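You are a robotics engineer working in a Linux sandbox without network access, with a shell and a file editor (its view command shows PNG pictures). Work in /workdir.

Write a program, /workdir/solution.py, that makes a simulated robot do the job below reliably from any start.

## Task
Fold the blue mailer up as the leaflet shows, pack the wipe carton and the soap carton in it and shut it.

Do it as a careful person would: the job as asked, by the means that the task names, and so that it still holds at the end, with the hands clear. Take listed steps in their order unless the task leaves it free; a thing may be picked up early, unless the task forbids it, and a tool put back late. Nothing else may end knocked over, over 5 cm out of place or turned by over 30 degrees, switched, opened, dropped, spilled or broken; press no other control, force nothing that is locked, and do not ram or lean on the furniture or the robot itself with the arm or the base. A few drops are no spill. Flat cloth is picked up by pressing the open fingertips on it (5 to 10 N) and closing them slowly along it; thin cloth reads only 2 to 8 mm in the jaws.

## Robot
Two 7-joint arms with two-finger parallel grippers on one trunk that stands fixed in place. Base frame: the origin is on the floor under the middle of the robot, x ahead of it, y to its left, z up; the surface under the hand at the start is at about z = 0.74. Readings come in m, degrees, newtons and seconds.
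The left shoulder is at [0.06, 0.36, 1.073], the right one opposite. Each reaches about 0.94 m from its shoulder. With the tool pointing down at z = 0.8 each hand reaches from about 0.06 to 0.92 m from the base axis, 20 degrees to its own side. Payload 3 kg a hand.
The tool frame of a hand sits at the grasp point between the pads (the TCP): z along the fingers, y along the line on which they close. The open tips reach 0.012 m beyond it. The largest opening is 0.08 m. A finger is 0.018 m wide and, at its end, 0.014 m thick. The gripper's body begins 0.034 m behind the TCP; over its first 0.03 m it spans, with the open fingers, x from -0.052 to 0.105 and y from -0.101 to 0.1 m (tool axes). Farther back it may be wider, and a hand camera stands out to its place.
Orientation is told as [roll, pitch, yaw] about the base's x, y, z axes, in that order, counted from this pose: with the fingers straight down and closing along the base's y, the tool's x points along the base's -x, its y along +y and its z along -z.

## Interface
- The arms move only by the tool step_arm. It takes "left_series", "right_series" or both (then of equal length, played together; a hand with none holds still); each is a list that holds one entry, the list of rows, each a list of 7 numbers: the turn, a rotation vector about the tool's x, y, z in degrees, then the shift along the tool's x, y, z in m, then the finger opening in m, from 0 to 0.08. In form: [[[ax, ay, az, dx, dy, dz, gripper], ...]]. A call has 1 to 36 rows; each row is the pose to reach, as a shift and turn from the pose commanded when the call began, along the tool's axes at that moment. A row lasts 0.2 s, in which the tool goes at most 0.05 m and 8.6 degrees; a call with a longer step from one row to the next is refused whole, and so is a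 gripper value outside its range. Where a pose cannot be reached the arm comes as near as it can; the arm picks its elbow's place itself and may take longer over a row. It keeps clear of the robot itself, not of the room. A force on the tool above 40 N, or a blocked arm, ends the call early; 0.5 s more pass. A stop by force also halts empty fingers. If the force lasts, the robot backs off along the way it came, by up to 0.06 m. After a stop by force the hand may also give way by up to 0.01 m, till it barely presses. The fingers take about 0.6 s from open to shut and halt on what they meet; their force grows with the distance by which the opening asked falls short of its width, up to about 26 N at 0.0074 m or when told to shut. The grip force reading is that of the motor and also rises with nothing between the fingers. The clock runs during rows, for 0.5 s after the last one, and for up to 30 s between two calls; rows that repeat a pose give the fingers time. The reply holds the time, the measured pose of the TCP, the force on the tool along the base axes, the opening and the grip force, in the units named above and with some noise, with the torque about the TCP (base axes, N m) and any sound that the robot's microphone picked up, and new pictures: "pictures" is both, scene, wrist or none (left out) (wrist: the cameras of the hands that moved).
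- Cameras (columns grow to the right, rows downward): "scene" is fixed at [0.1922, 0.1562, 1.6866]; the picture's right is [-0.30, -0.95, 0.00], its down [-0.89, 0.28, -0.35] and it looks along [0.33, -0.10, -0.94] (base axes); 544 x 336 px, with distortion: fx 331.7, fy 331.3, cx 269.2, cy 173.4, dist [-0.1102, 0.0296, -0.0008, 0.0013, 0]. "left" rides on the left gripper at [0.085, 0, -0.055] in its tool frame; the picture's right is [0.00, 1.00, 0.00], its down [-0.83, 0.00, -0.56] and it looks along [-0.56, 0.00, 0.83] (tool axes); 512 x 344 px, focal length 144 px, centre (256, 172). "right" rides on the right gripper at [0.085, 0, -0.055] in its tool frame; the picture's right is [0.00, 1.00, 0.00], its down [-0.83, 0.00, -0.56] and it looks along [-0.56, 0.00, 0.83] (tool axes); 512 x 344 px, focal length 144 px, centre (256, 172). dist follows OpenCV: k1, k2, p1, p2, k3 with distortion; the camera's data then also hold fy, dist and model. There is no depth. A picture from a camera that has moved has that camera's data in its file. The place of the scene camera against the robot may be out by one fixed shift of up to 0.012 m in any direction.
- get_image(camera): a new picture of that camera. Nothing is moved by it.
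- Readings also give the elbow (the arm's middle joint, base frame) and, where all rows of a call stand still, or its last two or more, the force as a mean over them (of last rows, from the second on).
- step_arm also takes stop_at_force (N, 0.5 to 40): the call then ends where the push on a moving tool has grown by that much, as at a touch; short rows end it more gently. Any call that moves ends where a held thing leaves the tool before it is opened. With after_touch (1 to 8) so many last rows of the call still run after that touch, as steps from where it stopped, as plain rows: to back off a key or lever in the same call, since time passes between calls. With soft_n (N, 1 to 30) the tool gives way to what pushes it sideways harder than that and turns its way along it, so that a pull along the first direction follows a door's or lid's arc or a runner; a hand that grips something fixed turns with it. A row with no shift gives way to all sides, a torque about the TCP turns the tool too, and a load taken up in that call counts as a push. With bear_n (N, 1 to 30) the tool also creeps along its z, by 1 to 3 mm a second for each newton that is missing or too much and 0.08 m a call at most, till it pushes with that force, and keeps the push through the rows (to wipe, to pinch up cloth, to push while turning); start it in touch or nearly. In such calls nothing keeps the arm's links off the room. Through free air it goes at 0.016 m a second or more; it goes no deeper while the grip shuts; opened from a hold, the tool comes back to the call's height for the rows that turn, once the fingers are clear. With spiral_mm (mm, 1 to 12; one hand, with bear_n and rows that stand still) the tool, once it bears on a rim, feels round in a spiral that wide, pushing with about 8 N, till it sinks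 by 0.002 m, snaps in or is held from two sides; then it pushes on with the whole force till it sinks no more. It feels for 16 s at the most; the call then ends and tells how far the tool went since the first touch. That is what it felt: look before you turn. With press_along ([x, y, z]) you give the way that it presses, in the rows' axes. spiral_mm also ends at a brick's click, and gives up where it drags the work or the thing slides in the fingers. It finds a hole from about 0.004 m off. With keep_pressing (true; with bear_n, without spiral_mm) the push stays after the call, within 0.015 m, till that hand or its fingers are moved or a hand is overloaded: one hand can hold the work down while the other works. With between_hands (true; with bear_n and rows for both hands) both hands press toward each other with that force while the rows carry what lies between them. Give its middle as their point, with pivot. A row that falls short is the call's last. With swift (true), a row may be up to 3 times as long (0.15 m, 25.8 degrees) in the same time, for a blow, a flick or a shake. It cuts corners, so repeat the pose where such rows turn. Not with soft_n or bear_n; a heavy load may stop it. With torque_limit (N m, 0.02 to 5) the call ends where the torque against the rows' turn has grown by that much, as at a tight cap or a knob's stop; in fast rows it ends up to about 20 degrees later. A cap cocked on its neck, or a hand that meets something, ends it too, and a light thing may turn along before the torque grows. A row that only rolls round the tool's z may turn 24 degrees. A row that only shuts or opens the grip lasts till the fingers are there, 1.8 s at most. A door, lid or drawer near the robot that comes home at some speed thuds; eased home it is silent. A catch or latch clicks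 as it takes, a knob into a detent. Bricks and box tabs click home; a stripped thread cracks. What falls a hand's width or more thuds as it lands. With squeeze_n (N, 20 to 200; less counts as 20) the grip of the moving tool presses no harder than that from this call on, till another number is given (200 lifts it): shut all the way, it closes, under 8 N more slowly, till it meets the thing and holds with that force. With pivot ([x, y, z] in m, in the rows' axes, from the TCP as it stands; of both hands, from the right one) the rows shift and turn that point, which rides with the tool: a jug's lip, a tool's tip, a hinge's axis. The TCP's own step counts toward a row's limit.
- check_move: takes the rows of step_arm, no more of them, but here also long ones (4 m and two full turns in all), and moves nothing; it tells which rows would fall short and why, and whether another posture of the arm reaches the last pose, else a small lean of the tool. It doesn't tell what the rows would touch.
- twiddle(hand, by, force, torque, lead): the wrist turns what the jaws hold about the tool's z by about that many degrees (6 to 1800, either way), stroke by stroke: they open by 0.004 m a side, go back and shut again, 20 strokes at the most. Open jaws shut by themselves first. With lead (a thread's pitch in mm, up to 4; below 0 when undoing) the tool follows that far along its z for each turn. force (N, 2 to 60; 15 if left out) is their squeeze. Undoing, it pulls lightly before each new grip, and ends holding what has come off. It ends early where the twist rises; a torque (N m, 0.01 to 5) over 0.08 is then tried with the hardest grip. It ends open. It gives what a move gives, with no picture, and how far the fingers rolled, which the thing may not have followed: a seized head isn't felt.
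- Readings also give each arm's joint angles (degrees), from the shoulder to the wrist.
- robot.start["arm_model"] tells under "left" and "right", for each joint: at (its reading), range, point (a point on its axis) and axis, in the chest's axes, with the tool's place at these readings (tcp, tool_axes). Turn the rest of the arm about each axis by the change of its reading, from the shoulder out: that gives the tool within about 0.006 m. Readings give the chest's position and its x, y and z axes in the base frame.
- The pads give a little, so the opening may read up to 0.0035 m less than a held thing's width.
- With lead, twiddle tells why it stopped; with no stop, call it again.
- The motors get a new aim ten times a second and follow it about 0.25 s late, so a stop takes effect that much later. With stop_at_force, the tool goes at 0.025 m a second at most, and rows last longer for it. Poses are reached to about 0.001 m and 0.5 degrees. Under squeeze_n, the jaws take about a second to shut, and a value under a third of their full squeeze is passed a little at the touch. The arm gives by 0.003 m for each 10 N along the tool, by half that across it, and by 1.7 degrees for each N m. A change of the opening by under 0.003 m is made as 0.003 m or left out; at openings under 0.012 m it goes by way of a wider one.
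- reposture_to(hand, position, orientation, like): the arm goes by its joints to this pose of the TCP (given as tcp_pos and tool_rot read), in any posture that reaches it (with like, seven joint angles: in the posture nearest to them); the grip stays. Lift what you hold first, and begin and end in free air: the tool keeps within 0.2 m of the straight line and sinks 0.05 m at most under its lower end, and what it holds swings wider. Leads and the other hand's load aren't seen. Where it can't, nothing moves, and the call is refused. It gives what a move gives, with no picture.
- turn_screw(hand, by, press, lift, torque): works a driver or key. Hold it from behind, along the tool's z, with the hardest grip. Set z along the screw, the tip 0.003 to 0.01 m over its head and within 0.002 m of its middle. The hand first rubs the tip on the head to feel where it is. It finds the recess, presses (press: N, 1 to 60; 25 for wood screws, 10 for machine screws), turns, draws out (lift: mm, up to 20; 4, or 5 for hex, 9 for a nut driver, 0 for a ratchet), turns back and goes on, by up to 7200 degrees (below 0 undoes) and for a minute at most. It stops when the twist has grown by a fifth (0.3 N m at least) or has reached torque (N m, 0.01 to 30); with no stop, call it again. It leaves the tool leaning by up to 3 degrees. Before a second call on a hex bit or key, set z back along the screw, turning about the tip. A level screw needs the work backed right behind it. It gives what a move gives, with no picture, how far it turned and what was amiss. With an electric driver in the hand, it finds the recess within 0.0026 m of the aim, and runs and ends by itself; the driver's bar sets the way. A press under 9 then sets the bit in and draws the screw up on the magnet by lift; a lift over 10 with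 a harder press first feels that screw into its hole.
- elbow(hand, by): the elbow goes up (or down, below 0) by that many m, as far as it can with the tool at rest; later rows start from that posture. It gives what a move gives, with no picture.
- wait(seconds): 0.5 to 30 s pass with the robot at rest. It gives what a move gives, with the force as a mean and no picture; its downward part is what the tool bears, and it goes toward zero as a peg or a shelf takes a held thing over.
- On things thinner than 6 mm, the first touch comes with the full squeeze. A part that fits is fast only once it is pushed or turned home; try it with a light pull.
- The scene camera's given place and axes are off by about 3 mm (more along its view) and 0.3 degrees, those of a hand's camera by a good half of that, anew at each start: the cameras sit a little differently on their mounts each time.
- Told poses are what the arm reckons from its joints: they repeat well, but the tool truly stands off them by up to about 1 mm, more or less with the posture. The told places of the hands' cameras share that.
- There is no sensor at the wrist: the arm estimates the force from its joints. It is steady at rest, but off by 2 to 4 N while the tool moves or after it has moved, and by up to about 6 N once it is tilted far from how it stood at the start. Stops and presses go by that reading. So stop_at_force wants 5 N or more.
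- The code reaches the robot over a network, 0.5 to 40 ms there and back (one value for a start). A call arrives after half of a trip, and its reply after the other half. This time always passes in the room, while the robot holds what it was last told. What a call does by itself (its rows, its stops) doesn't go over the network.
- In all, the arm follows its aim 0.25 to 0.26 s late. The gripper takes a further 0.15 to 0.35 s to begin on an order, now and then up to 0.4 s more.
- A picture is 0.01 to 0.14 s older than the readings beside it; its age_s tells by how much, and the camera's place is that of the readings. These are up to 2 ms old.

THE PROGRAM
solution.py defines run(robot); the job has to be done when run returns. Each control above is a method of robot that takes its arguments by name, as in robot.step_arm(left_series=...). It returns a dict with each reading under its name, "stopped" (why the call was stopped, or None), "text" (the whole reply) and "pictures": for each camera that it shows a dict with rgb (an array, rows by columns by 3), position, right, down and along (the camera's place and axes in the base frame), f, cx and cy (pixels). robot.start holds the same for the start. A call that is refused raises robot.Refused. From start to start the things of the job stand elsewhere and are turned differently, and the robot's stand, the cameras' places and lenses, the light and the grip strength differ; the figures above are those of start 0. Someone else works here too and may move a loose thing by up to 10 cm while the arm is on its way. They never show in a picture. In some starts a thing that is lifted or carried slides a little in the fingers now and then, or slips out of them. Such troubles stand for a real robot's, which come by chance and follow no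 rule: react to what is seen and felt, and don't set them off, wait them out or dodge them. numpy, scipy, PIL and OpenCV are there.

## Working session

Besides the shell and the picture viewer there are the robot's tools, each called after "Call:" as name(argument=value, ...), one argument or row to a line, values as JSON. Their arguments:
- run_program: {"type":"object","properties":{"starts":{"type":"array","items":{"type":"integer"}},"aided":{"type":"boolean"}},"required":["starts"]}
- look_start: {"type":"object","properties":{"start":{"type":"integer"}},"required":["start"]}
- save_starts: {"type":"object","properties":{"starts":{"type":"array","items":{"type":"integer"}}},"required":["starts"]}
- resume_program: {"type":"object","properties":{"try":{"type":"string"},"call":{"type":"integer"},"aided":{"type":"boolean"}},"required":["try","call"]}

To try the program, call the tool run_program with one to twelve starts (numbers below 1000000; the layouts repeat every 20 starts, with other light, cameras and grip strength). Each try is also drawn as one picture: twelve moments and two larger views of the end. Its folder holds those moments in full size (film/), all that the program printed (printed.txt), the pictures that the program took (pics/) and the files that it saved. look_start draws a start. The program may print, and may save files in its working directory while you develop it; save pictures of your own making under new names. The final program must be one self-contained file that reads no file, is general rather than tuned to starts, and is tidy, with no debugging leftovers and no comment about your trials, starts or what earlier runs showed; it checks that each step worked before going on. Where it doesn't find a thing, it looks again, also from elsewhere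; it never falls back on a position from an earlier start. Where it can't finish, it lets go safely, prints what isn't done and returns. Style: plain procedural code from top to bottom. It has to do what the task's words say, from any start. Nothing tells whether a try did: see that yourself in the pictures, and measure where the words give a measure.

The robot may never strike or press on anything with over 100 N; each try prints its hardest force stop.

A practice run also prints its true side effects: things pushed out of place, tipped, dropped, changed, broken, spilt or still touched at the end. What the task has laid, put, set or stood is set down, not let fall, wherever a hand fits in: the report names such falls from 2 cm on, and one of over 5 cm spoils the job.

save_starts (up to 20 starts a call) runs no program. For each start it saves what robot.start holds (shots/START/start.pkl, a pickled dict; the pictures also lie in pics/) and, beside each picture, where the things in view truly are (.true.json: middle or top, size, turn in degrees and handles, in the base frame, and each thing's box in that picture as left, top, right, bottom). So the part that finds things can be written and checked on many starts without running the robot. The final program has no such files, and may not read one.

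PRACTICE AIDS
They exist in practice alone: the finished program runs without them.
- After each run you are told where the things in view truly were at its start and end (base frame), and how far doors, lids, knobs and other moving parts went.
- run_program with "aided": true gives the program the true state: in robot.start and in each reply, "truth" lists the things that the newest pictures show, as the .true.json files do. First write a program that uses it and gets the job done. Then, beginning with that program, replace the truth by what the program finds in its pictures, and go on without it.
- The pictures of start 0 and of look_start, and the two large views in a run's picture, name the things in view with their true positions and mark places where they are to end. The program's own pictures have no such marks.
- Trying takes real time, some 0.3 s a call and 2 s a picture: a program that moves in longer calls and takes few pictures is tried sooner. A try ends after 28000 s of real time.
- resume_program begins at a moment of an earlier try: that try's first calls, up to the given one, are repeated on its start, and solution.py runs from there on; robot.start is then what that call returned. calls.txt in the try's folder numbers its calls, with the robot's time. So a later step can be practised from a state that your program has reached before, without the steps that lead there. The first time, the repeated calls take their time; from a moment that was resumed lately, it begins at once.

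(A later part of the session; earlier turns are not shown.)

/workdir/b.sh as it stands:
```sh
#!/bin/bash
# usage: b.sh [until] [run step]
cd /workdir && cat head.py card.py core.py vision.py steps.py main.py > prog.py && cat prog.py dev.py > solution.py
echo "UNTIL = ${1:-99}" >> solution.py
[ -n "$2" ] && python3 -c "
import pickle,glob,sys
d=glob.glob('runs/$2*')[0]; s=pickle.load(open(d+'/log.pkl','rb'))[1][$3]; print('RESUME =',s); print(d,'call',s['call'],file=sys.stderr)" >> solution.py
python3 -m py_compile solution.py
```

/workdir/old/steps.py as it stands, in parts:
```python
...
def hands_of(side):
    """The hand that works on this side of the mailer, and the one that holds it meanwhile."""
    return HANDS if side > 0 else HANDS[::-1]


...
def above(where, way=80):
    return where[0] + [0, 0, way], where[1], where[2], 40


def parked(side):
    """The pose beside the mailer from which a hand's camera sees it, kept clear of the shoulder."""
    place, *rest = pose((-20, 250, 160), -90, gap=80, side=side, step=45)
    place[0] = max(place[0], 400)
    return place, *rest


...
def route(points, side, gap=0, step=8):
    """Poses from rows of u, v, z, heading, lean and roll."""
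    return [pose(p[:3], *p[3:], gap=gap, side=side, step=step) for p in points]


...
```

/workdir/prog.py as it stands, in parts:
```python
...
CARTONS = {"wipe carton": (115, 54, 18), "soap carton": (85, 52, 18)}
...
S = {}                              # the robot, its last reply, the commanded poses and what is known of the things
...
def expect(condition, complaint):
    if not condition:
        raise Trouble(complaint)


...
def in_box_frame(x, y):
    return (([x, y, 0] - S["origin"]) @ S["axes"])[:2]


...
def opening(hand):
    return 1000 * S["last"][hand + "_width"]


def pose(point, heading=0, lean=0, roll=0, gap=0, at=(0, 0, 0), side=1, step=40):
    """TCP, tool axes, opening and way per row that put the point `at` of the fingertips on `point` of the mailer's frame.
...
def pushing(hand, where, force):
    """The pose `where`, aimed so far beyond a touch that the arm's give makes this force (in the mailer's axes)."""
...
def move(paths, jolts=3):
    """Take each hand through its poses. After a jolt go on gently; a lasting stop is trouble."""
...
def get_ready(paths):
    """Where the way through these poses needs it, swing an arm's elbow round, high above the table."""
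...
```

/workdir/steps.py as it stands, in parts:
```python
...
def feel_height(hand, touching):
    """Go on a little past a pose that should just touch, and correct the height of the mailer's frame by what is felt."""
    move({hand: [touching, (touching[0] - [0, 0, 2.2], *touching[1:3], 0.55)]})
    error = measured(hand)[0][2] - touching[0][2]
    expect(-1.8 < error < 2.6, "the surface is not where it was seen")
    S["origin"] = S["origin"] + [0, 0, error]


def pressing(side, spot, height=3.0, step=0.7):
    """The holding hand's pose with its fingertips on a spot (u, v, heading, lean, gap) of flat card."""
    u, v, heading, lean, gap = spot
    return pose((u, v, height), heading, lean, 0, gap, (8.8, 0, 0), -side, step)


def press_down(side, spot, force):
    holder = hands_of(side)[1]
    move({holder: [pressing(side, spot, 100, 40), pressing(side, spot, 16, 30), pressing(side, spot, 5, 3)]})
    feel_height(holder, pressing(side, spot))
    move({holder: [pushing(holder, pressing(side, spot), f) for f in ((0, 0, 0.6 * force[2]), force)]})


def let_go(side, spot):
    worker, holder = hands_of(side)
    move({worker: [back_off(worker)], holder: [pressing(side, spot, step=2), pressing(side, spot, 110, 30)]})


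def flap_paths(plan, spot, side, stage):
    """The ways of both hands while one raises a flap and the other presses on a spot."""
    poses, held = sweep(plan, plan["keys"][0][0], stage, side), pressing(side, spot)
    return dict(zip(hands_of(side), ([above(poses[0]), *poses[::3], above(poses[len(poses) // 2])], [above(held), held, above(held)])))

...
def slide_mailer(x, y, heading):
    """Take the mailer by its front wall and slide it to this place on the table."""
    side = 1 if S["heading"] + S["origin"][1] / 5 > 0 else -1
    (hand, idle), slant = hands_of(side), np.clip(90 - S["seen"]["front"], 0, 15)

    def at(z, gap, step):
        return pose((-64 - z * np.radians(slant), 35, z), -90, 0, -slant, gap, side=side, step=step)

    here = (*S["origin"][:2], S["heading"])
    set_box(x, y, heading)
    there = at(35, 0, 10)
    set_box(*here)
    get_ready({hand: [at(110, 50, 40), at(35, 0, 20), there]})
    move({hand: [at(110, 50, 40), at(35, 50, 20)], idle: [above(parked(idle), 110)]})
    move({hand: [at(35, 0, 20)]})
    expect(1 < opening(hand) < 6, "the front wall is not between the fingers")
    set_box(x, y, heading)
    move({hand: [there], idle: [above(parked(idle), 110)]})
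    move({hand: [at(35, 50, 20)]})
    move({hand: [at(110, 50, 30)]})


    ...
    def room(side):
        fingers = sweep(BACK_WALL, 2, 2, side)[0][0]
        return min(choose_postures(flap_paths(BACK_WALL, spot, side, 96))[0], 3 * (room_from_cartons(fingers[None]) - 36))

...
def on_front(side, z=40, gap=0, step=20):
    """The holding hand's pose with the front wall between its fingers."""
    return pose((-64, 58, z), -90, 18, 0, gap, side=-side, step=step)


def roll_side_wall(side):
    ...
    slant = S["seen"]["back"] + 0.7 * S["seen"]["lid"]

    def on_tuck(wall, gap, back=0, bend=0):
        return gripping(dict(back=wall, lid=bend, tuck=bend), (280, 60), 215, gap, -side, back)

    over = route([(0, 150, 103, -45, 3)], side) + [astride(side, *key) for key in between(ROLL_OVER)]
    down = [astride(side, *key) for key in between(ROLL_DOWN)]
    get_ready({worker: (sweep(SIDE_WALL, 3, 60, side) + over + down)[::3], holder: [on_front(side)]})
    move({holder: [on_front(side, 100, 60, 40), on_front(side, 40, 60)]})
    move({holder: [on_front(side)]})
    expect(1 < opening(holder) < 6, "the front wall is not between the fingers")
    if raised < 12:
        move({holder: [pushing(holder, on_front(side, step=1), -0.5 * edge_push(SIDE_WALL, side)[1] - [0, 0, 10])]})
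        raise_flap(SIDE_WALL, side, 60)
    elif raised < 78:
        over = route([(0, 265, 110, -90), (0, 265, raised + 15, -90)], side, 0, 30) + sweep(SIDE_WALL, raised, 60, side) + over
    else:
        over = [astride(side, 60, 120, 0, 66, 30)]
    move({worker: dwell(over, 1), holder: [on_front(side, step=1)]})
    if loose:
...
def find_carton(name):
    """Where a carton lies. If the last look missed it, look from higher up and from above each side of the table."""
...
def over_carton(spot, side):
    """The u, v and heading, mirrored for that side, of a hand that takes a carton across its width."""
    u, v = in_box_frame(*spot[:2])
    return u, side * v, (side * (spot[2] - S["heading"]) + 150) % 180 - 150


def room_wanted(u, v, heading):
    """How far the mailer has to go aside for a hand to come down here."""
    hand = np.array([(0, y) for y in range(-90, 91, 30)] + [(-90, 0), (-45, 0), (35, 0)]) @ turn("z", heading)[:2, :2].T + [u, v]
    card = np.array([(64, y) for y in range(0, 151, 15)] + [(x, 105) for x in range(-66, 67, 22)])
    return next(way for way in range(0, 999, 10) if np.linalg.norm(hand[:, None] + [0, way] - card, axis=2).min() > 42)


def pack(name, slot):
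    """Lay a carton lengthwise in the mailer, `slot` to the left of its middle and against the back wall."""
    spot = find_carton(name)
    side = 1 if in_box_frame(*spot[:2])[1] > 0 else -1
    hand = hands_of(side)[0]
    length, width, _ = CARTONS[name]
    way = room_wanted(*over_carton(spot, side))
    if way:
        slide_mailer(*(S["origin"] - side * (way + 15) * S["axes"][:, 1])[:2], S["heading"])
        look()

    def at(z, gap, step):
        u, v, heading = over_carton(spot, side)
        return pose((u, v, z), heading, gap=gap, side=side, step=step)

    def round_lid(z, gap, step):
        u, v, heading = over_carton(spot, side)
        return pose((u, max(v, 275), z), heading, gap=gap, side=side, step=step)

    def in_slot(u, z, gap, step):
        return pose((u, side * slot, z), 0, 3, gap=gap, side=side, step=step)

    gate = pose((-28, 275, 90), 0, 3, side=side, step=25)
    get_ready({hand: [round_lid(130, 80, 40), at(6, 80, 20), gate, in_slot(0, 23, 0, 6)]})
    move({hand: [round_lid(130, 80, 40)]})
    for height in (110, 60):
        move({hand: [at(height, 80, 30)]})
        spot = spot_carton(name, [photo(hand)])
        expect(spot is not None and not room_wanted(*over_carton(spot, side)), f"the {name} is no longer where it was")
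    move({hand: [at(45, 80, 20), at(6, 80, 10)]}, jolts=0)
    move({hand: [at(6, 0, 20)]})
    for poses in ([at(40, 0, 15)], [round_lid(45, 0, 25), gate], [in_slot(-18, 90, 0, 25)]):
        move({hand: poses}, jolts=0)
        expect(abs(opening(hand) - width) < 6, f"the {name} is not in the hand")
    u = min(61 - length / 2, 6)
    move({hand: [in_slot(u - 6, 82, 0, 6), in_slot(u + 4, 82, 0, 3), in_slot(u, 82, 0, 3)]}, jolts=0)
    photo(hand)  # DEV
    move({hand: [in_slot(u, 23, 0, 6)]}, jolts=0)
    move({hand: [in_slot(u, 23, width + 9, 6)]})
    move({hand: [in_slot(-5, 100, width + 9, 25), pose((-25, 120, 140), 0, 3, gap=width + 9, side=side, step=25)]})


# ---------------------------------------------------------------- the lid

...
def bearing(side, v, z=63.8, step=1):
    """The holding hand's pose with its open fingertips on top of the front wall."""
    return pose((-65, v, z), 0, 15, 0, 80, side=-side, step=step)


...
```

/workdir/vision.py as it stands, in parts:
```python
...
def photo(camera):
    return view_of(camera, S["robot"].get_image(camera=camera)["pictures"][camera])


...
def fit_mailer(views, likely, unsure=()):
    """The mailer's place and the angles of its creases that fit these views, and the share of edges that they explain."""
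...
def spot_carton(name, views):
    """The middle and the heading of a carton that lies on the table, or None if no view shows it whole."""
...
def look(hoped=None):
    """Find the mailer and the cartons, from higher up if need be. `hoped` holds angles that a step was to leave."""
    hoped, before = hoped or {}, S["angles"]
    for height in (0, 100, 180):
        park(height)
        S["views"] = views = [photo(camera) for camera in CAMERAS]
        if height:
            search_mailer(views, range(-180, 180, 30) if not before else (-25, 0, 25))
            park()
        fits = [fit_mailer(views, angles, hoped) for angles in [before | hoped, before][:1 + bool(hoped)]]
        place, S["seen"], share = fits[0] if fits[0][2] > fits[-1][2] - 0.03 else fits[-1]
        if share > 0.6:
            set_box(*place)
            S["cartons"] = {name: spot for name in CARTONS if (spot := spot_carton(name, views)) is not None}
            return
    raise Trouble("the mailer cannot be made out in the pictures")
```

View /workdir/v/a.png

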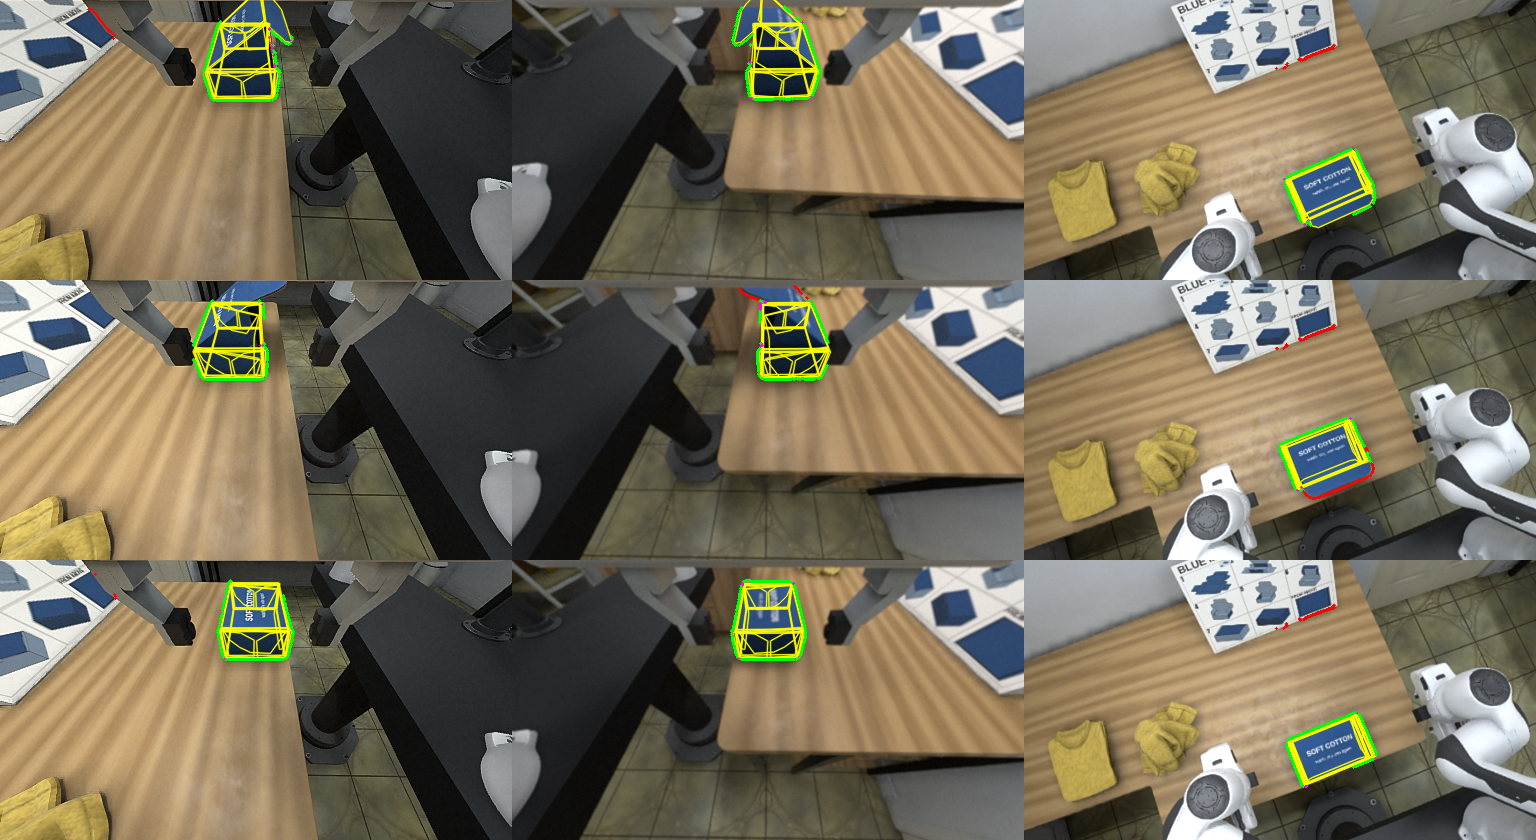

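View /workdir/v/b.png

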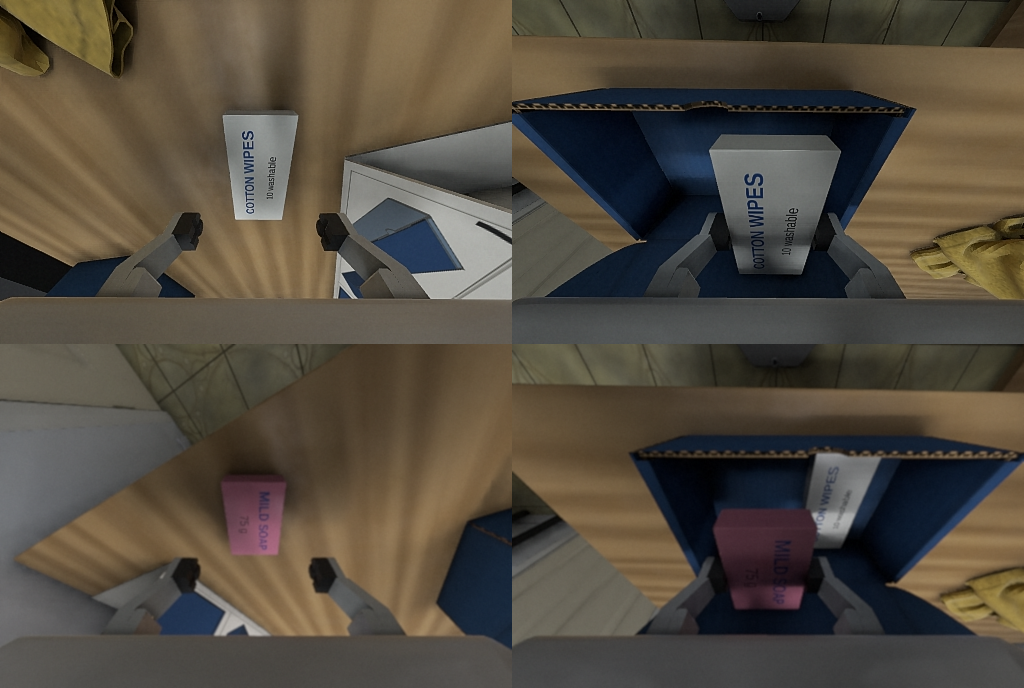

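```bash
cd /workdir && python3 - <<'E'
v=open('vision.py').read()
v=v.replace('''        fits = [fit_mailer(views, angles, hoped) for angles in [before | hoped, before][:1 + bool(hoped)]]
        place, S["seen"], share = fits[0] if fits[0][2] > fits[-1][2] - 0.03 else fits[-1]
''','''        guesses = [hoped, {name: 0.55 * angle for name, angle in hoped.items()}, {}] if hoped else [{}]
        fits = [fit_mailer(views, before | guess, hoped) for guess in guesses]
        place, S["seen"], share = next(fit for fit in fits if fit[2] > max(other[2] for other in fits) - 0.03)
''')
v+='''

def check_place(hand):
    """Make sure, with this hand's camera and the fixed one, that nobody has moved the mailer."""
    (x, y, heading), _, share = fit_mailer([photo(hand), photo("scene")], S["seen"])
    print(" [%.0f %.1f %.2f]" % (np.hypot(*in_box_frame(x, y)), heading - S["heading"], share), end="")  # DEV
    expect(share > 0.35 and np.hypot(*in_box_frame(x, y)) < 6 and abs(heading - S["heading"]) < 3.5, "the mailer has moved")
'''
open('vision.py','w').write(v)
s=open('steps.py').read()
s=s.replace('''    holder = hands_of(side)[1]
    move({holder: [pressing(side, spot, 100, 40), pressing(side, spot, 16, 30), pressing(side, spot, 5, 3)]})
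    feel_height(holder, pressing(side, spot))
    move({holder: [pushing(holder, pressing(side, spot), f) for f in ((0, 0, 0.6 * force[2]), force)]})
''','''    worker, holder = hands_of(side)
    move({holder: [pressing(side, spot, 100, 40)]})
    check_place(worker)
    move({holder: [pressing(side, spot, 16, 30), pressing(side, spot, 5, 3)]}, jolts=0)
    feel_height(holder, pressing(side, spot))
    move({holder: [pushing(holder, pressing(side, spot), f) for f in ((0, 0, 0.6 * force[2]), force)]})
    check_place(worker)
''')
s=s.replace('''    move({hand: [at(110, 50, 40), at(35, 50, 20)], idle: [above(parked(idle), 110)]})
''','''    move({hand: [at(110, 50, 40)]})
    check_place(idle)
    move({hand: [at(35, 50, 20)], idle: [above(parked(idle), 110)]}, jolts=0)
''')
s=s.replace('''    move({holder: [on_front(side, 100, 60, 40), on_front(side, 40, 60)]})
    move({holder: [on_front(side)]})
    expect(1 < opening(holder) < 6, "the front wall is not between the fingers")
''','''    move({holder: [on_front(side, 100, 60, 40)]})
    check_place(worker)
    move({holder: [on_front(side, 40, 60)]}, jolts=0)
    move({holder: [on_front(side)]})
    expect(1 < opening(holder) < 6, "the front wall is not between the fingers")
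''')
s=s.replace('''    holder = hands_of(side)[1]
    move({holder: route([(-90, 200, 130, -60, 5)], -side, 80, 40) + [bearing(side, v, 110, 40), bearing(side, v, 68, 15)]})
    move({holder: [pushing(holder, bearing(side, v), (0, 0, -19))]})
''','''    worker, holder = hands_of(side)
    move({holder: route([(-90, 200, 130, -60, 5)], -side, 80, 40) + [bearing(side, v, 110, 40), bearing(side, v, 75, 15)]})
    check_place(worker)
    move({holder: [bearing(side, v, 68, 7), pushing(holder, bearing(side, v), (0, 0, -19))]})
''')
a=s.index('def pack(name, slot):'); b=s.index('# ---------------------------------------------------------------- the lid')
s=s[:a]+'''def pack(name, slot):
    """Lay a carton lengthwise in the mailer, `slot` to the left of its middle.

    A long carton nudges the foot of the lid on its way in, so that it ends at the back wall and leaves the tuck flap room."""
    spot = find_carton(name)
    side = 1 if in_box_frame(*spot[:2])[1] > 0 else -1
    (hand, idle), width = hands_of(side), CARTONS[name][1]
    way = room_wanted(*over_carton(spot, side))
    if way:
        slide_mailer(*(S["origin"] - side * (way + 15) * S["axes"][:, 1])[:2], S["heading"])
        look()

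    def at(z, gap, step, least=0):
        u, v, heading = over_carton(spot, side)
        return pose((u, max(v, least), z), heading, gap=gap, at=(-8, 0, 0), side=side, step=step)

    def in_slot(u, z, gap, step):
        return pose((u, side * slot, z), 0, 3, gap=gap, side=side, step=step)

    def carry(poses):
        move({hand: poses}, jolts=0)
        expect(abs(opening(hand) - width) < 6, f"the {name} is not in the hand")

    gate = pose((-28, 275, 90), 0, 3, side=side, step=25)
    get_ready({hand: [at(130, 80, 40, 275), at(6, 80, 20), gate, in_slot(0, 23, 0, 6)]})
    move({hand: [at(130, 80, 40, 275)]})
    for height in (110, 60):
        move({hand: [at(height, 80, 30)]})
        spot = spot_carton(name, [photo(hand)])
        expect(spot is not None and not room_wanted(*over_carton(spot, side)), f"the {name} is no longer where it was")
    move({hand: [at(45, 80, 20), at(6, 80, 10)]}, jolts=0)
    carry([at(6, 0, 20)])
    photo(hand)  # DEV
    try:
        carry([at(40, 0, 15), at(45, 0, 25, 275), gate])
        check_place(idle)
        carry([in_slot(-16, 90, 0, 25), in_slot(-8, 82, 0, 6), in_slot(5, 82, 0, 3), in_slot(2.5, 82, 0, 3), in_slot(2.5, 23, 0, 6)])
    except Trouble:
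        if opening(hand) > 10:
            move({hand: [above(S[hand], S["table"] + 110 - S[hand][0][2]), gate, at(45, 0, 25, 275), at(40, 0, 25), at(8, 0, 8)]})
        raise
    move({hand: [in_slot(2.5, 23, width + 9, 6)]})
    move({hand: [in_slot(-5, 100, width + 9, 25), pose((-25, 120, 140), 0, 3, gap=width + 9, side=side, step=25)]})


'''+s[b:]
open('steps.py','w').write(s)
E
./b.sh
```

```text
(no output)
```

Call:
run_program(
  starts=[100,121,146,163],
  aided=true,
)

```text
start 100: the program ran to its end; ended at 162 s after 90 calls; force stops 1, the hardest at 40 N; side effects: none; picture: runs/054_start100/film.png
truly, at the start (base frame, m): blue mailer middle [0.433, 0.154, 0.741], turned -115.0 degrees; wipe carton middle [0.698, 0.298, 0.749], turned -179.0 degrees; blue mailer inside top [0.437, 0.152, 0.743], turned -115.0 degrees; soap carton middle [0.604, -0.175, 0.749], turned -128.0 degrees; blue mailer right back ear middle [0.465, -0.003, 0.741], turned to 0.0 degrees (shut 90.0, open 0.0); blue mailer right lid wing middle [0.558, -0.031, 0.741], turned to 0.0 degrees (shut 90.0, open 0.0); blue mailer left front ear middle [0.401, 0.31, 0.741], turned to -0.0 degrees (shut 90.0, open 0.0); blue mailer left wall top middle [0.504, 0.308, 0.741], turned to 0.0 degrees (shut 90.0, open 0.0); blue mailer left inner wall middle [0.518, 0.339, 0.741], turned to 0.0 degrees (shut 90.0, open 0.0); blue mailer left outer wall middle [0.489, 0.276, 0.741], turned to 0.0 degrees (shut 90.0, open 0.0); blue mailer right inner wall middle [0.348, -0.032, 0.741], turned to 0.0 degrees (shut 90.0, open 0.0); blue mailer right wall top middle [0.362, -0.001, 0.741], turned to 0.0 degrees (shut 90.0, open 0.0); blue mailer right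 outer wall middle [0.376, 0.031, 0.741], turned to 0.0 degrees (shut 90.0, open 0.0); blue mailer back wall middle [0.52, 0.114, 0.741], turned to -0.0 degrees (shut 90.0, open 0.0); blue mailer lid middle [0.605, 0.074, 0.741], turned to -0.0 degrees (shut 90.0, open 0.0); yellow t-shirt middle [0.571, 0.5, 0.772], its own corners (two of the hem, then the upper outer ends) [[0.492, 0.495, 0.741], [0.564, 0.504, 0.741], [0.62, 0.401, 0.741], [0.516, 0.576, 0.741]], the middle of its top edge [0.655, 0.477, 0.745], 20% lying open
truly, at the end (base frame, m): blue mailer middle [0.428, 0.141, 0.741], turned -115.0 degrees; wipe carton middle [0.698, 0.298, 0.749], turned -179.0 degrees; blue mailer inside top [0.432, 0.139, 0.743], turned -115.0 degrees; soap carton middle [0.604, -0.175, 0.749], turned -128.0 degrees; blue mailer left inner wall middle [0.513, 0.326, 0.742], turned to -0.0 degrees (shut 90.0, open 0.0); blue mailer right inner wall middle [0.343, -0.045, 0.742], turned to -0.0 degrees (shut 90.0, open 0.0); blue mailer right wall top middle [0.357, -0.014, 0.742], turned to -0.0 degrees (shut 90.0, open 0.0); blue mailer right back ear middle [0.46, -0.015, 0.742], turned to 0.0 degrees (shut 90.0, open 0.0); blue mailer left wall top middle [0.499, 0.295, 0.742], turned to -0.0 degrees (shut 90.0, open 0.0); yellow t-shirt middle [0.571, 0.5, 0.772], its own corners (two of the hem, then the upper outer ends) [[0.492, 0.495, 0.741], [0.564, 0.504, 0.741], [0.62, 0.401, 0.741], [0.516, 0.576, 0.741]], the middle of its top edge [0.655, 0.477, 0.745], 20% lying open; blue mailer right outer wall middle [0.372, 0.018, 0.742], turned to 0.1 degrees (shut 90.0, open 0.0); blue mailer left outer wall middle [0.484, 0.263, 0.742], turned to 0.1 degrees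 (shut 90.0, open 0.0); blue mailer left front ear middle [0.396, 0.297, 0.742], turned to 0.1 degrees (shut 90.0, open 0.0); blue mailer right lid wing middle [0.553, -0.044, 0.742], turned to 0.0 degrees (shut 90.0, open 0.0); blue mailer left back ear middle [0.567, 0.218, 0.742], turned to 0.0 degrees (shut 90.0, open 0.0); blue mailer right front ear middle [0.289, 0.063, 0.742], turned to 0.1 degrees (shut 90.0, open 0.0)
truly, parts that move: blue mailer right back ear turns from 90 (shut) to 0 (open) degrees: 0 at the start, 0 to 0 on the way, 0 at the end; blue mailer right lid wing turns from 90 (shut) to 0 (open) degrees: 0 at the start, 0 to 0 on the way, 0 at the end; blue mailer left front ear turns from 90 (shut) to 0 (open) degrees: -0 at the start, -0 to 0.1 on the way, 0.1 at the end; blue mailer left wall top turns from 90 (shut) to 0 (open) degrees: 0 at the start, 0 to 0 on the way, -0 at the end; blue mailer left inner wall turns from 90 (shut) to 0 (open) degrees: 0 at the start, 0 to 0 on the way, -0 at the end; blue mailer left outer wall turns from 90 (shut) to 0 (open) degrees: 0 at the start, 0 to 0.1 on the way, 0.1 at the end; blue mailer right inner wall turns from 90 (shut) to 0 (open) degrees: 0 at the start, 0 to 0 on the way, -0 at the end; blue mailer right wall top turns from 90 (shut) to 0 (open) degrees: 0 at the start, 0 to 0 on the way, -0 at the end
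by 0
 !18 left hand out of reach, approached as far as the arm can: row 1 (row 1: joint 3, 7 at its end (1 is at the shoulder); short by 0.0
Trying to raise the front wall: the surface is not where it was seen
   [431 152 -25] e [-0.7  0.4  0.4] fw 1/0 q0.92 c2
 [0 -0.1 0.84] [0 -0.1 0.87] !37 left hand out of reach, approached as far as the arm can: row 14 (row 14: joint 3, 7 at its end (1 is at the shoulder); short by 0
 !38 left hand out of reach, approached as far as the arm can: row 10 (row 10: joint 3, 7 at its end (1 is at the shoulder); short by 0
 !39 left hand out of reach, approached as far as the arm can: row 1 (row 1: joint 3, 7 at its end (1 is at the shoulder); short by 0.0
Trying to raise the front wall: the surface is not where it was seen
   [430 149 -25] e [-0.8  0.8  0.5] fw 1/0 q0.91 c2
 [0 -0.1 0.84] [0 -0.1 0.85] !58 left hand out of reach, approached as far as the arm can: row 14 (row 14: joint 3, 7 at its end (1 is at the shoulder); short by 0
 !59 left hand out of reach, approached as far as the arm can: row 10 (row 10: joint 3, 7 at its end (1 is at the shoulder); short by 0
 !60 left hand out of reach, approached as far as the arm can: row 1 (row 1: joint 3, 7 at its end (1 is at the shoulder); short by 0.0
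Trying to raise the front wall: the surface is not where it was seen
   [428 144 -25] e [-0.6  0.3  0.5] fw 1/0 q0.91 c2
 [1 -0.0 0.84] [1 -0.1 0.86] !79 left hand out of reach, approached as far as the arm can: row 13 (row 13: joint 4 at its end (1 is at the shoulder); short by 0.01
 !80 left hand out of reach, approached as far as the arm can: row 6 (row 6: the arm would meet the robot's body; short by 0.003 m and 
 !81 left hand out of reach, approached as far as the arm can: row 1 (row 1: joint 4 at its end (1 is at the shoulder); short by 0.022 
 !82 left hand out of reach, approached as far as the arm can: row 1 (row 1: joint 4 at its end (1 is at the shoulder); short by 0.044 
Trying to raise the front wall: the surface is not where it was seen
 !83 stopped in row 3 (right hand): F at 40 N 
   [427 141 -25] e [-0.8  0.1  0.5] fw 1/0 q0.91 c2
Stopped: it did not work in four tries. Not done: raise the front wall, crease the front wall, raise the back wall, centre the mailer, crease the back wall, fold the left ears, fold the right ears, roll the right wall, roll the left wall, pack the wipe carton, pack the soap carton, centre the packed mailer, bend the tuck flap, bend the left wing, bend the right wing, shut the lid.

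start 121: the program ran to its end; ended at 536 s after 270 calls; force stops 0; side effects: none; picture: runs/054_start121/film.png
truly, at the start (base frame, m): blue mailer middle [0.437, -0.04, 0.741], turned -78.0 degrees; wipe carton middle [0.693, 0.226, 0.749], turned 105.0 degrees; blue mailer inside top [0.441, -0.04, 0.743], turned -78.0 degrees; soap carton middle [0.655, -0.266, 0.749], turned 4.0 degrees; blue mailer right inner wall middle [0.479, -0.24, 0.741], turned to 0.0 degrees (shut 90.0, open 0.0); blue mailer right wall top middle [0.472, -0.207, 0.741], turned to 0.0 degrees (shut 90.0, open 0.0); blue mailer right outer wall middle [0.465, -0.172, 0.741], turned to 0.0 degrees (shut 90.0, open 0.0); blue mailer right front ear middle [0.371, -0.186, 0.741], turned to -0.0 degrees (shut 90.0, open 0.0); yellow t-shirt middle [0.571, 0.399, 0.772], its own corners (two of the hem, then the upper outer ends) [[0.492, 0.395, 0.741], [0.564, 0.403, 0.741], [0.62, 0.301, 0.741], [0.516, 0.476, 0.741]], the middle of its top edge [0.655, 0.377, 0.745], 20% lying open; blue mailer right back ear middle [0.556, -0.147, 0.741], turned to 0.0 degrees (shut 90.0, open 0.0); blue mailer left lid wing middle [0.6, 0.112, 0.741], turned to 0.0 degrees (shut 90.0, open 0.0); blue mailer left back ear middle [0.503, 0.105, 0.741], turned to 0.0 degrees (shut 90.0, open 0.0); blue mailer left inner wall middle [0.395, 0.159, 0.741], turned to 0.0 degrees (shut 90.0, open 0.0); blue mailer front wall middle [0.344, -0.06, 0.741], turned to 0.0 degrees (shut 90.0, open 0.0); blue mailer left wall top middle [0.402, 0.126, 0.741], turned to 0.0 degrees (shut 90.0, open 0.0); blue mailer left outer wall middle [0.409, 0.092, 0.741], turned to 0.0 degrees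 (shut 90.0, open 0.0)
truly, at the end (base frame, m): blue mailer middle [0.405, -0.001, 0.741], turned -71.0 degrees; wipe carton middle [0.693, 0.226, 0.749], turned 105.0 degrees; blue mailer inside top [0.409, 0.001, 0.743], turned -71.0 degrees; soap carton middle [0.655, -0.266, 0.749], turned 4.0 degrees; blue mailer left lid wing middle [0.43, 0.13, 0.868], turned to -0.4 degrees (shut 90.0, open 0.0); blue mailer right lid wing middle [0.504, -0.089, 0.868], turned to -1.2 degrees (shut 90.0, open 0.0); blue mailer left wall top middle [0.373, 0.094, 0.804], turned to 91.4 degrees (shut 90.0, open 0.0); blue mailer right wall top middle [0.437, -0.096, 0.805], turned to 89.7 degrees (shut 90.0, open 0.0); blue mailer left outer wall middle [0.372, 0.098, 0.773], turned to 89.6 degrees (shut 90.0, open 0.0); blue mailer left inner wall middle [0.374, 0.091, 0.773], turned to 87.9 degrees (shut 90.0, open 0.0); blue mailer right outer wall middle [0.438, -0.099, 0.773], turned to 89.6 degrees (shut 90.0, open 0.0); blue mailer right inner wall middle [0.436, -0.092, 0.774], turned to 89.7 degrees (shut 90.0, open 0.0); blue mailer tuck flap middle [0.467, 0.02, 0.957], turned to 1.4 degrees (shut 90.0, open 0.0); blue mailer lid middle [0.467, 0.02, 0.867], turned to 0.5 degrees (shut 90.0, open 0.0); blue mailer back wall middle [0.466, 0.02, 0.773], turned to 89.2 degrees (shut 90.0, open 0.0); yellow t-shirt middle [0.571, 0.399, 0.772], its own corners (two of the hem, then the upper outer ends) [[0.492, 0.395, 0.741], [0.564, 0.403, 0.741], [0.62, 0.301, 0.741], [0.516, 0.476, 0.741]], the middle of its top edge [0.655, 0.377, 0.745], 20% lying open
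truly, parts that move: blue mailer right inner wall turns from 90 (shut) to 0 (open) degrees: 0 at the start, 0 to 109.9 on the way, 89.7 at the end; blue mailer right wall top turns from 90 (shut) to 0 (open) degrees: 0 at the start, -0.4 to 93.6 on the way, 89.7 at the end; blue mailer right outer wall turns from 90 (shut) to 0 (open) degrees: 0 at the start, 0 to 90.3 on the way, 89.6 at the end; blue mailer right front ear turns from 90 (shut) to 0 (open) degrees: -0 at the start, -14.4 to 144.2 on the way, 89.5 at the end; blue mailer right back ear turns from 90 (shut) to 0 (open) degrees: 0 at the start, -1.2 to 143.7 on the way, 89.6 at the end; blue mailer left lid wing turns from 90 (shut) to 0 (open) degrees: 0 at the start, -0.5 to 0.1 on the way, -0.4 at the end; blue mailer left back ear turns from 90 (shut) to 0 (open) degrees: 0 at the start, -2.9 to 143.3 on the way, 89.6 at the end; blue mailer left inner wall turns from 90 (shut) to 0 (open) degrees: 0 at the start, 0 to 99 on the way, 87.9 at the end
   [437 -39  12] e [-0.4  0.7 -0.1] q0.78 c2
0 raise front wall @4 t7 [0 -0.0 0.80] [0 0.0 0.75]   [437 -39  12] e [-1.1  1.  -0.5] fw 28/27 q0.84 c2
1 crease front wall @34 t63 [0 0.0 0.87] [0 0.0 0.87]   [439 -38  11] e [-0.4  0.8  0.1] fw 85/83 lfe -1/-1 rfe -1/-1 q0.79 c2
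2 raise back wall @50 t98 [0 0.0 0.77] [0 0.0 0.76]   [438 -39  10] e [-0.4  1.3 -0.5] bw 43/42 l 0/1 tf 6/0 q0.71 c2
3 centre mailer @76 t151 [0 -0.1 0.66]   [438  -1   0] e [ 0.2  1.4 -0.1] q0.69 c2
4 crease back wall @88 t166 [1 -0.1 0.64] [1 -0.2 0.64]   [438  -1   0] e [ 0.2  0.9 -0.1] bw 77/76 q0.67 c2
5 fold left ears @104 t204 [2 0.4 0.84] [2 0.5 0.84]   [438  -1   0] e [-0.9  1.2 -0.4] lfe 88/83 lbe 91/82 q0.72 c2
6 fold right ears @125 t252 [0 -0.0 0.68] [0 -0.1 0.58]   [438  -1   0] e [-1.   0.2 -0.1] rfe 87/83 rbe 91/82 q0.67 c2
7 roll right wall @146 t300 [1 -0.1 0.55] !173 heard: click, click
   [404   4  19] e [-0.5  0.1 -0.4] row 89/90 rwt 50/90 riw 94/90 fw 92/88 bw 91/91 q0.60 c2
8 roll left wall @181 t380 [1 0.0 0.77] !209 heard: click, click
   [404   0  19] e [-0.6  0.8 -0.5] low 90/90 lwt 98/91 liw 90/88 q0.67 c2
9 pack wipe carton @219 t469Trying to pack the wipe carton: the wipe carton is no longer where it was
   [404   0  18] e [-0.7  0.7 -0.6] q0.67 c2
Trying to pack the wipe carton: the wipe carton is no longer where it was
   [405   0  19] e [-0.4  0.8 -0.4] q0.68 c2
Trying to pack the wipe carton: the wipe carton is no longer where it was
   [405   0  19] e [-0.4  0.9 -0.4] q0.67 c2
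Trying to pack the wipe carton: the wipe carton is no longer where it was
   [404   0  19] e [-0.7  0.8 -0.5] q0.67 c2
Stopped: it did not work in four tries. Not done: pack the wipe carton, pack the soap carton, centre the packed mailer, bend the tuck flap, bend the left wing, bend the right wing, shut the lid.

start 146: the program ran to its end; ended at 723 s after 350 calls; force stops 0; side effects: none; picture: runs/054_start146/film.png
truly, at the start (base frame, m): blue mailer middle [0.433, 0.148, 0.741], turned -119.0 degrees; wipe carton middle [0.678, 0.304, 0.749], turned -16.0 degrees; blue mailer inside top [0.436, 0.146, 0.743], turned -119.0 degrees; soap carton middle [0.684, -0.187, 0.749], turned 9.0 degrees; blue mailer left inner wall middle [0.533, 0.326, 0.741], turned to 0.0 degrees (shut 90.0, open 0.0); yellow t-shirt middle [0.571, 0.5, 0.772], its own corners (two of the hem, then the upper outer ends) [[0.492, 0.495, 0.741], [0.564, 0.504, 0.741], [0.62, 0.401, 0.741], [0.516, 0.576, 0.741]], the middle of its top edge [0.655, 0.477, 0.745], 20% lying open; blue mailer left wall top middle [0.516, 0.296, 0.741], turned to 0.0 degrees (shut 90.0, open 0.0); blue mailer left outer wall middle [0.499, 0.266, 0.741], turned to 0.0 degrees (shut 90.0, open 0.0); blue mailer left front ear middle [0.414, 0.307, 0.741], turned to -0.0 degrees (shut 90.0, open 0.0); blue mailer right back ear middle [0.452, -0.01, 0.741], turned to 0.0 degrees (shut 90.0, open 0.0); blue mailer right lid wing middle [0.543, -0.046, 0.741], turned to 0.0 degrees (shut 90.0, open 0.0); blue mailer left back ear middle [0.578, 0.214, 0.741], turned to 0.0 degrees (shut 90.0, open 0.0); blue mailer right wall top middle [0.35, 0.0, 0.741], turned to 0.0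 degrees (shut 90.0, open 0.0); blue mailer right inner wall middle [0.333, -0.03, 0.741], turned to 0.0 degrees (shut 90.0, open 0.0); blue mailer right outer wall middle [0.367, 0.031, 0.741], turned to 0.0 degrees (shut 90.0, open 0.0); blue mailer lid middle [0.598, 0.056, 0.741], turned to -0.0 degrees (shut 90.0, open 0.0)
truly, at the end (base frame, m): blue mailer middle [0.444, 0.005, 0.741], turned -90.0 degrees; wipe carton middle [0.448, 0.04, 0.752], turned 0.0 degrees; blue mailer inside top [0.448, 0.005, 0.743], turned -90.0 degrees; soap carton middle [0.458, -0.029, 0.752], turned 0.0 degrees; blue mailer right lid wing middle [0.508, -0.111, 0.868], turned to 1.0 degrees (shut 90.0, open 0.0); blue mailer left lid wing middle [0.51, 0.12, 0.868], turned to 0.2 degrees (shut 90.0, open 0.0); blue mailer right wall top middle [0.443, -0.095, 0.804], turned to 90.5 degrees (shut 90.0, open 0.0); blue mailer left wall top middle [0.444, 0.105, 0.804], turned to 91.4 degrees (shut 90.0, open 0.0); blue mailer right outer wall middle [0.443, -0.099, 0.773], turned to 89.6 degrees (shut 90.0, open 0.0); blue mailer left outer wall middle [0.444, 0.108, 0.773], turned to 89.6 degrees (shut 90.0, open 0.0); blue mailer right inner wall middle [0.443, -0.092, 0.773], turned to 88.9 degrees (shut 90.0, open 0.0); blue mailer left inner wall middle [0.444, 0.101, 0.773], turned to 88.0 degrees (shut 90.0, open 0.0); blue mailer lid middle [0.509, 0.004, 0.867], turned to 0.6 degrees (shut 90.0, open 0.0); blue mailer tuck flap middle [0.509, 0.004, 0.957], turned to 1.3 degrees (shut 90.0, open 0.0); blue mailer front wall middle [0.379, 0.005, 0.773], turned to 89.2 degrees (shut 90.0, open 0.0); blue mailer back wall middle [0.508, 0.004, 0.773], turned to 89.2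 degrees (shut 90.0, open 0.0)
truly, parts that move: blue mailer left inner wall turns from 90 (shut) to 0 (open) degrees: 0 at the start, 0 to 107.1 on the way, 88 at the end; blue mailer left wall top turns from 90 (shut) to 0 (open) degrees: 0 at the start, -0.4 to 98 on the way, 91.4 at the end; blue mailer left outer wall turns from 90 (shut) to 0 (open) degrees: 0 at the start, 0 to 90.2 on the way, 89.6 at the end; blue mailer left front ear turns from 90 (shut) to 0 (open) degrees: -0 at the start, -12.7 to 144.2 on the way, 89.6 at the end; blue mailer right back ear turns from 90 (shut) to 0 (open) degrees: 0 at the start, -1.2 to 144.6 on the way, 89.6 at the end; blue mailer right lid wing turns from 90 (shut) to 0 (open) degrees: 0 at the start, 0 to 5.2 on the way, 1 at the end; blue mailer left back ear turns from 90 (shut) to 0 (open) degrees: 0 at the start, -3.1 to 143 on the way, 89.6 at the end; blue mailer right wall top turns from 90 (shut) to 0 (open) degrees: 0 at the start, -0.3 to 97.4 on the way, 90.5 at the end
t 3, 7 at its end (1 is at the shoulder); short by 0.0
Trying to raise the front wall: the surface is not where it was seen
   [432 149 -29] e [ 0.   2.1 -0.1] fw 1/0 q0.89 c2
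 [0 -0.0 0.85] [1 -0.0 0.84] !38 left hand out of reach, approached as far as the arm can: row 13 (row 13: the arm would meet the robot's body; short by 0.014 m an
   [433 146 -29] e [-0.6  1.1  0.1] fw 26/24 q0.90 c2
1 crease front wall @56 t124 [1 -0.0 0.89] [1 -0.0 0.89]   [435 146 -28] e [-0.9  1.7 -0.2] fw 85/82 lfe -1/-1 rfe 0/-1 q0.91 c2
2 raise back wall @75 t168 [1 -0.1 0.90] [1 -0.2 0.88]   [434 146 -29] e [-0.5  2.5  0.3] bw 43/43 l 0/1 tf -54/-0 q0.90 c2
3 centre mailer @104 t226 [1 -0.1 0.88]   [438  14   0] e [ 0.2  1.4 -0.2] q0.90 c2
4 crease back wall @116 t242 [1 -0.2 0.92] [1 -0.3 0.92]   [438  14   0] e [-0.2  1.1 -0.3] bw 76/76 q0.90 c2
5 fold left ears @132 t280 [1 -0.0 0.87] [1 -0.1 0.80]   [438  14   0] e [-0.2  2.4  0.6] lfe 77/83 lbe 84/82 q0.90 c2
6 fold right ears @150 t325 [1 -0.3 0.92] [1 -0.2 0.92]   [438  15   0] e [-0.4  1.9 -0.2] rfe 90/82 rbe 89/83 q0.90 c2
7 roll right wall @171 t373 [2 -0.3 0.92] !198 heard: click, click
   [438  14   0] e [ 0.8  1.3 -0.2] row 88/90 rwt 90/91 riw 90/88 fw 90/88 bw 91/90 q0.89 c2
8 roll left wall @206 t450 [1 -0.0 0.84] !230 heard: click, click
   [439   7   0] e [0.8 1.8 0.2] low 89/90 lwt 63/91 liw 89/88 q0.89 c2
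9 pack wipe carton @238 t521 !250 stopped in row 11 (left hand): the held thing left the tool
Trying to pack the wipe carton: stopped in row 11 (left hand): the held thing left the tool; the commanded pose is now the measured one
   [439   6   0] e [1.  1.2 0.4] q0.92 c2
 [1 -0.8 0.89]   [444   6   0] e [ 0.2  1.3 -0.1] q0.91 c2
10 pack soap carton @275 t575 [1 -0.0 0.88]   [444   6   0] e [-0.1  1.1 -0.1] q0.92 c2
11 centre packed mailer @296 t606   [444   6   0] e [-0.1  1.3 -0.1] q0.91 c2
12 bend tuck flap @300 t608 [7 -0.3 0.74]Trying to bend the tuck flap: the mailer has moved
   [443   6   0] e [-0.6  1.1 -0.1] tf -2/1 q0.91 c2
 [9 -0.3 0.72]Trying to bend the tuck flap: the mailer has moved
   [444   6   0] e [-0.4  1.2 -0.2] tf -2/1 q0.91 c2
 [9 -0.3 0.73]Trying to bend the tuck flap: the mailer has moved
   [444   6   0] e [-0.4  1.2 -0.3] tf -1/1 q0.87 c2
 [11 -0.1 0.72]Trying to bend the tuck flap: the mailer has moved
   [444   6   0] e [ 0.1  0.6 -0.3] tf -1/1 q0.91 c2
Stopped: it did not work in four tries. Not done: bend the tuck flap, bend the left wing, bend the right wing, shut the lid.

start 163: the program ran to its end; ended at 541 s after 286 calls; force stops 0; side effects: none; picture: runs/054_start163/film.png
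truly, at the start (base frame, m): blue mailer middle [0.379, -0.013, 0.741], turned -94.0 degrees; wipe carton middle [0.594, 0.216, 0.749], turned -157.0 degrees; blue mailer inside top [0.383, -0.013, 0.743], turned -94.0 degrees; soap carton middle [0.636, -0.252, 0.749], turned 11.0 degrees; yellow t-shirt middle [0.521, 0.4, 0.772], its own corners (two of the hem, then the upper outer ends) [[0.442, 0.395, 0.741], [0.514, 0.404, 0.741], [0.57, 0.301, 0.741], [0.466, 0.476, 0.741]], the middle of its top edge [0.605, 0.377, 0.745], 20% lying open; blue mailer right lid wing middle [0.562, -0.14, 0.741], turned to 0.0 degrees (shut 90.0, open 0.0); blue mailer left inner wall middle [0.392, 0.191, 0.741], turned to 0.0 degrees (shut 90.0, open 0.0); blue mailer left back ear middle [0.481, 0.11, 0.741], turned to 0.0 degrees (shut 90.0, open 0.0); blue mailer right back ear middle [0.465, -0.147, 0.741], turned to 0.0 degrees (shut 90.0, open 0.0); blue mailer left wall top middle [0.39, 0.157, 0.741], turned to 0.0 degrees (shut 90.0, open 0.0); blue mailer left lid wing middle [0.577, 0.09, 0.741], turned to 0.0 degrees (shut 90.0, open 0.0); blue mailer left outer wall middle [0.388, 0.122, 0.741], turned to 0.0 degrees (shut 90.0, open 0.0); blue mailer right inner wall middle [0.366, -0.217, 0.741], turned to 0.0 degrees (shut 90.0, open 0.0); blue mailer right wall top middle [0.369, -0.183, 0.741], turned to 0.0 degrees (shut 90.0, open 0.0); blue mailer right outer wall middle [0.371, -0.148, 0.741], turned to 0.0 degrees (shut 90.0, open 0.0); blue mailer lid middle [0.568, -0.025, 0.741], turned to -0.0 degrees (shut 90.0, open 0.0)
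truly, at the end (base frame, m): blue mailer middle [0.442, -0.028, 0.741], turned -90.0 degrees; wipe carton middle [0.594, 0.216, 0.749], turned -157.0 degrees; blue mailer inside top [0.446, -0.028, 0.743], turned -90.0 degrees; soap carton middle [0.636, -0.252, 0.749], turned 11.0 degrees; blue mailer right lid wing middle [0.499, -0.143, 0.868], turned to 1.1 degrees (shut 90.0, open 0.0); blue mailer left lid wing middle [0.498, 0.088, 0.868], turned to 0.0 degrees (shut 90.0, open 0.0); blue mailer right wall top middle [0.443, -0.128, 0.805], turned to 89.5 degrees (shut 90.0, open 0.0); blue mailer left wall top middle [0.442, 0.072, 0.804], turned to 90.6 degrees (shut 90.0, open 0.0); blue mailer right outer wall middle [0.443, -0.131, 0.773], turned to 89.6 degrees (shut 90.0, open 0.0); blue mailer left outer wall middle [0.441, 0.076, 0.773], turned to 89.6 degrees (shut 90.0, open 0.0); blue mailer right inner wall middle [0.443, -0.124, 0.774], turned to 89.9 degrees (shut 90.0, open 0.0); blue mailer left inner wall middle [0.442, 0.069, 0.773], turned to 88.8 degrees (shut 90.0, open 0.0); yellow t-shirt middle [0.521, 0.4, 0.772], its own corners (two of the hem, then the upper outer ends) [[0.442, 0.395, 0.741], [0.514, 0.404, 0.741], [0.57, 0.301, 0.741], [0.466, 0.476, 0.741]], the middle of its top edge [0.605, 0.377, 0.745], 20% lying open; blue mailer tuck flap middle [0.488, -0.027, 0.956], turned to -0.4 degrees (shut 90.0, open 0.0); blue mailer lid middle [0.499, -0.027, 0.866], turned to 7.8 degrees (shut 90.0, open 0.0); blue mailer front wall middle [0.378, -0.028, 0.773], turned to 89.9 degrees (shut 90.0, open 0.0)
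truly, parts that move: blue mailer right lid wing turns from 90 (shut) to 0 (open) degrees: 0 at the start, 0 to 6.7 on the way, 1.1 at the end; blue mailer left inner wall turns from 90 (shut) to 0 (open) degrees: 0 at the start, 0 to 100.7 on the way, 88.8 at the end; blue mailer left back ear turns from 90 (shut) to 0 (open) degrees: 0 at the start, -3 to 143.7 on the way, 89.6 at the end; blue mailer right back ear turns from 90 (shut) to 0 (open) degrees: 0 at the start, -1.2 to 143.7 on the way, 89.6 at the end; blue mailer left wall top turns from 90 (shut) to 0 (open) degrees: 0 at the start, -0.3 to 98.1 on the way, 90.6 at the end; blue mailer left lid wing turns from 90 (shut) to 0 (open) degrees: 0 at the start, 0 to 0 on the way, 0 at the end; blue mailer left outer wall turns from 90 (shut) to 0 (open) degrees: 0 at the start, -0.6 to 90.3 on the way, 89.6 at the end; blue mailer right inner wall turns from 90 (shut) to 0 (open) degrees: 0 at the start, 0 to 111.9 on the way, 89.9 at the end
   [377 -12  -3] e [-1.9  1.   0.5] q0.63 c2
0 raise front wall @4 t6 [0 0.0 0.91] [0 0.1 0.90]   [379 -13  -4] e [ 0.1 -0.5  0.3] fw 28/28 q0.93 c2
1 crease front wall @34 t64 [0 -0.0 0.92] [0 -0.0 0.91]   [380 -13  -3] e [ 0.4 -0.  -0.2] fw 86/83 lfe -5/-4 rfe -4/-4 q0.92 c2
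2 raise back wall @50 t99 [1 -0.1 0.90] [0 -0.0 0.90]   [379 -12  -4] e [ 0.5 -0.3  0.3] bw 43/42 l -1/0 tf 4/-0 q0.93 c2
3 centre mailer @76 t151 [1 -0.1 0.91]   [439   0   0] e [ 0.5 -0.3 -0. ] q0.83 c2
4 crease back wall @88 t167 [1 -0.1 0.79] [1 -0.1 0.78]   [439  -1   0] e [ 0.3 -0.6 -0. ] bw 77/76 q0.81 c2
5 fold left ears @104 t205 [2 0.4 0.76] [3 0.7 0.77]   [440   0   0] e [ 0.7  0.6 -0.3] lfe 84/82 lbe 86/82 q0.88 c2
6 fold right ears @125 t252 [1 -0.2 0.93] [1 -0.2 0.93]   [440  -1   0] e [0.5 0.2 0. ] rfe 90/83 rbe 90/82 q0.90 c2
7 roll right wall @146 t300 [1 -0.1 0.93] !174 heard: click, click
   [443   5   0] e [ 0.2 -0.3 -0.1] row 89/90 rwt 108/90 riw 78/90 fw 90/88 bw 87/87 q0.87 c2
8 roll left wall @182 t379 [0 0.1 0.85] !206 heard: click, click
   [443  -2   0] e [ 0.7 -0.4 -0.2] low 88/90 lwt 108/91 liw 80/89 q0.86 c2
9 pack wipe carton @214 t448 [1 0.7 0.81]   [443 -28   0] e [ 0.8 -0.1  0.4] q0.88 c2
Trying to pack the wipe carton: the wipe carton is no longer where it was
   [442 -28   0] e [ 0.4 -0.1  0.4] q0.88 c2
Trying to pack the wipe carton: the wipe carton is no longer where it was
   [443 -28   0] e [ 0.5 -0.1  0.4] q0.89 c2
Trying to pack the wipe carton: the wipe carton is no longer where it was
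   [442 -28   0] e [0.3 0.2 0.4] q0.89 c2
Trying to pack the wipe carton: the wipe carton is no longer where it was
   [443 -28   0] e [ 0.7 -0.3  0.4] q0.89 c2
Stopped: it did not work in four tries. Not done: pack the wipe carton, pack the soap carton, centre the packed mailer, bend the tuck flap, bend the left wing, bend the right wing, shut the lid.
```

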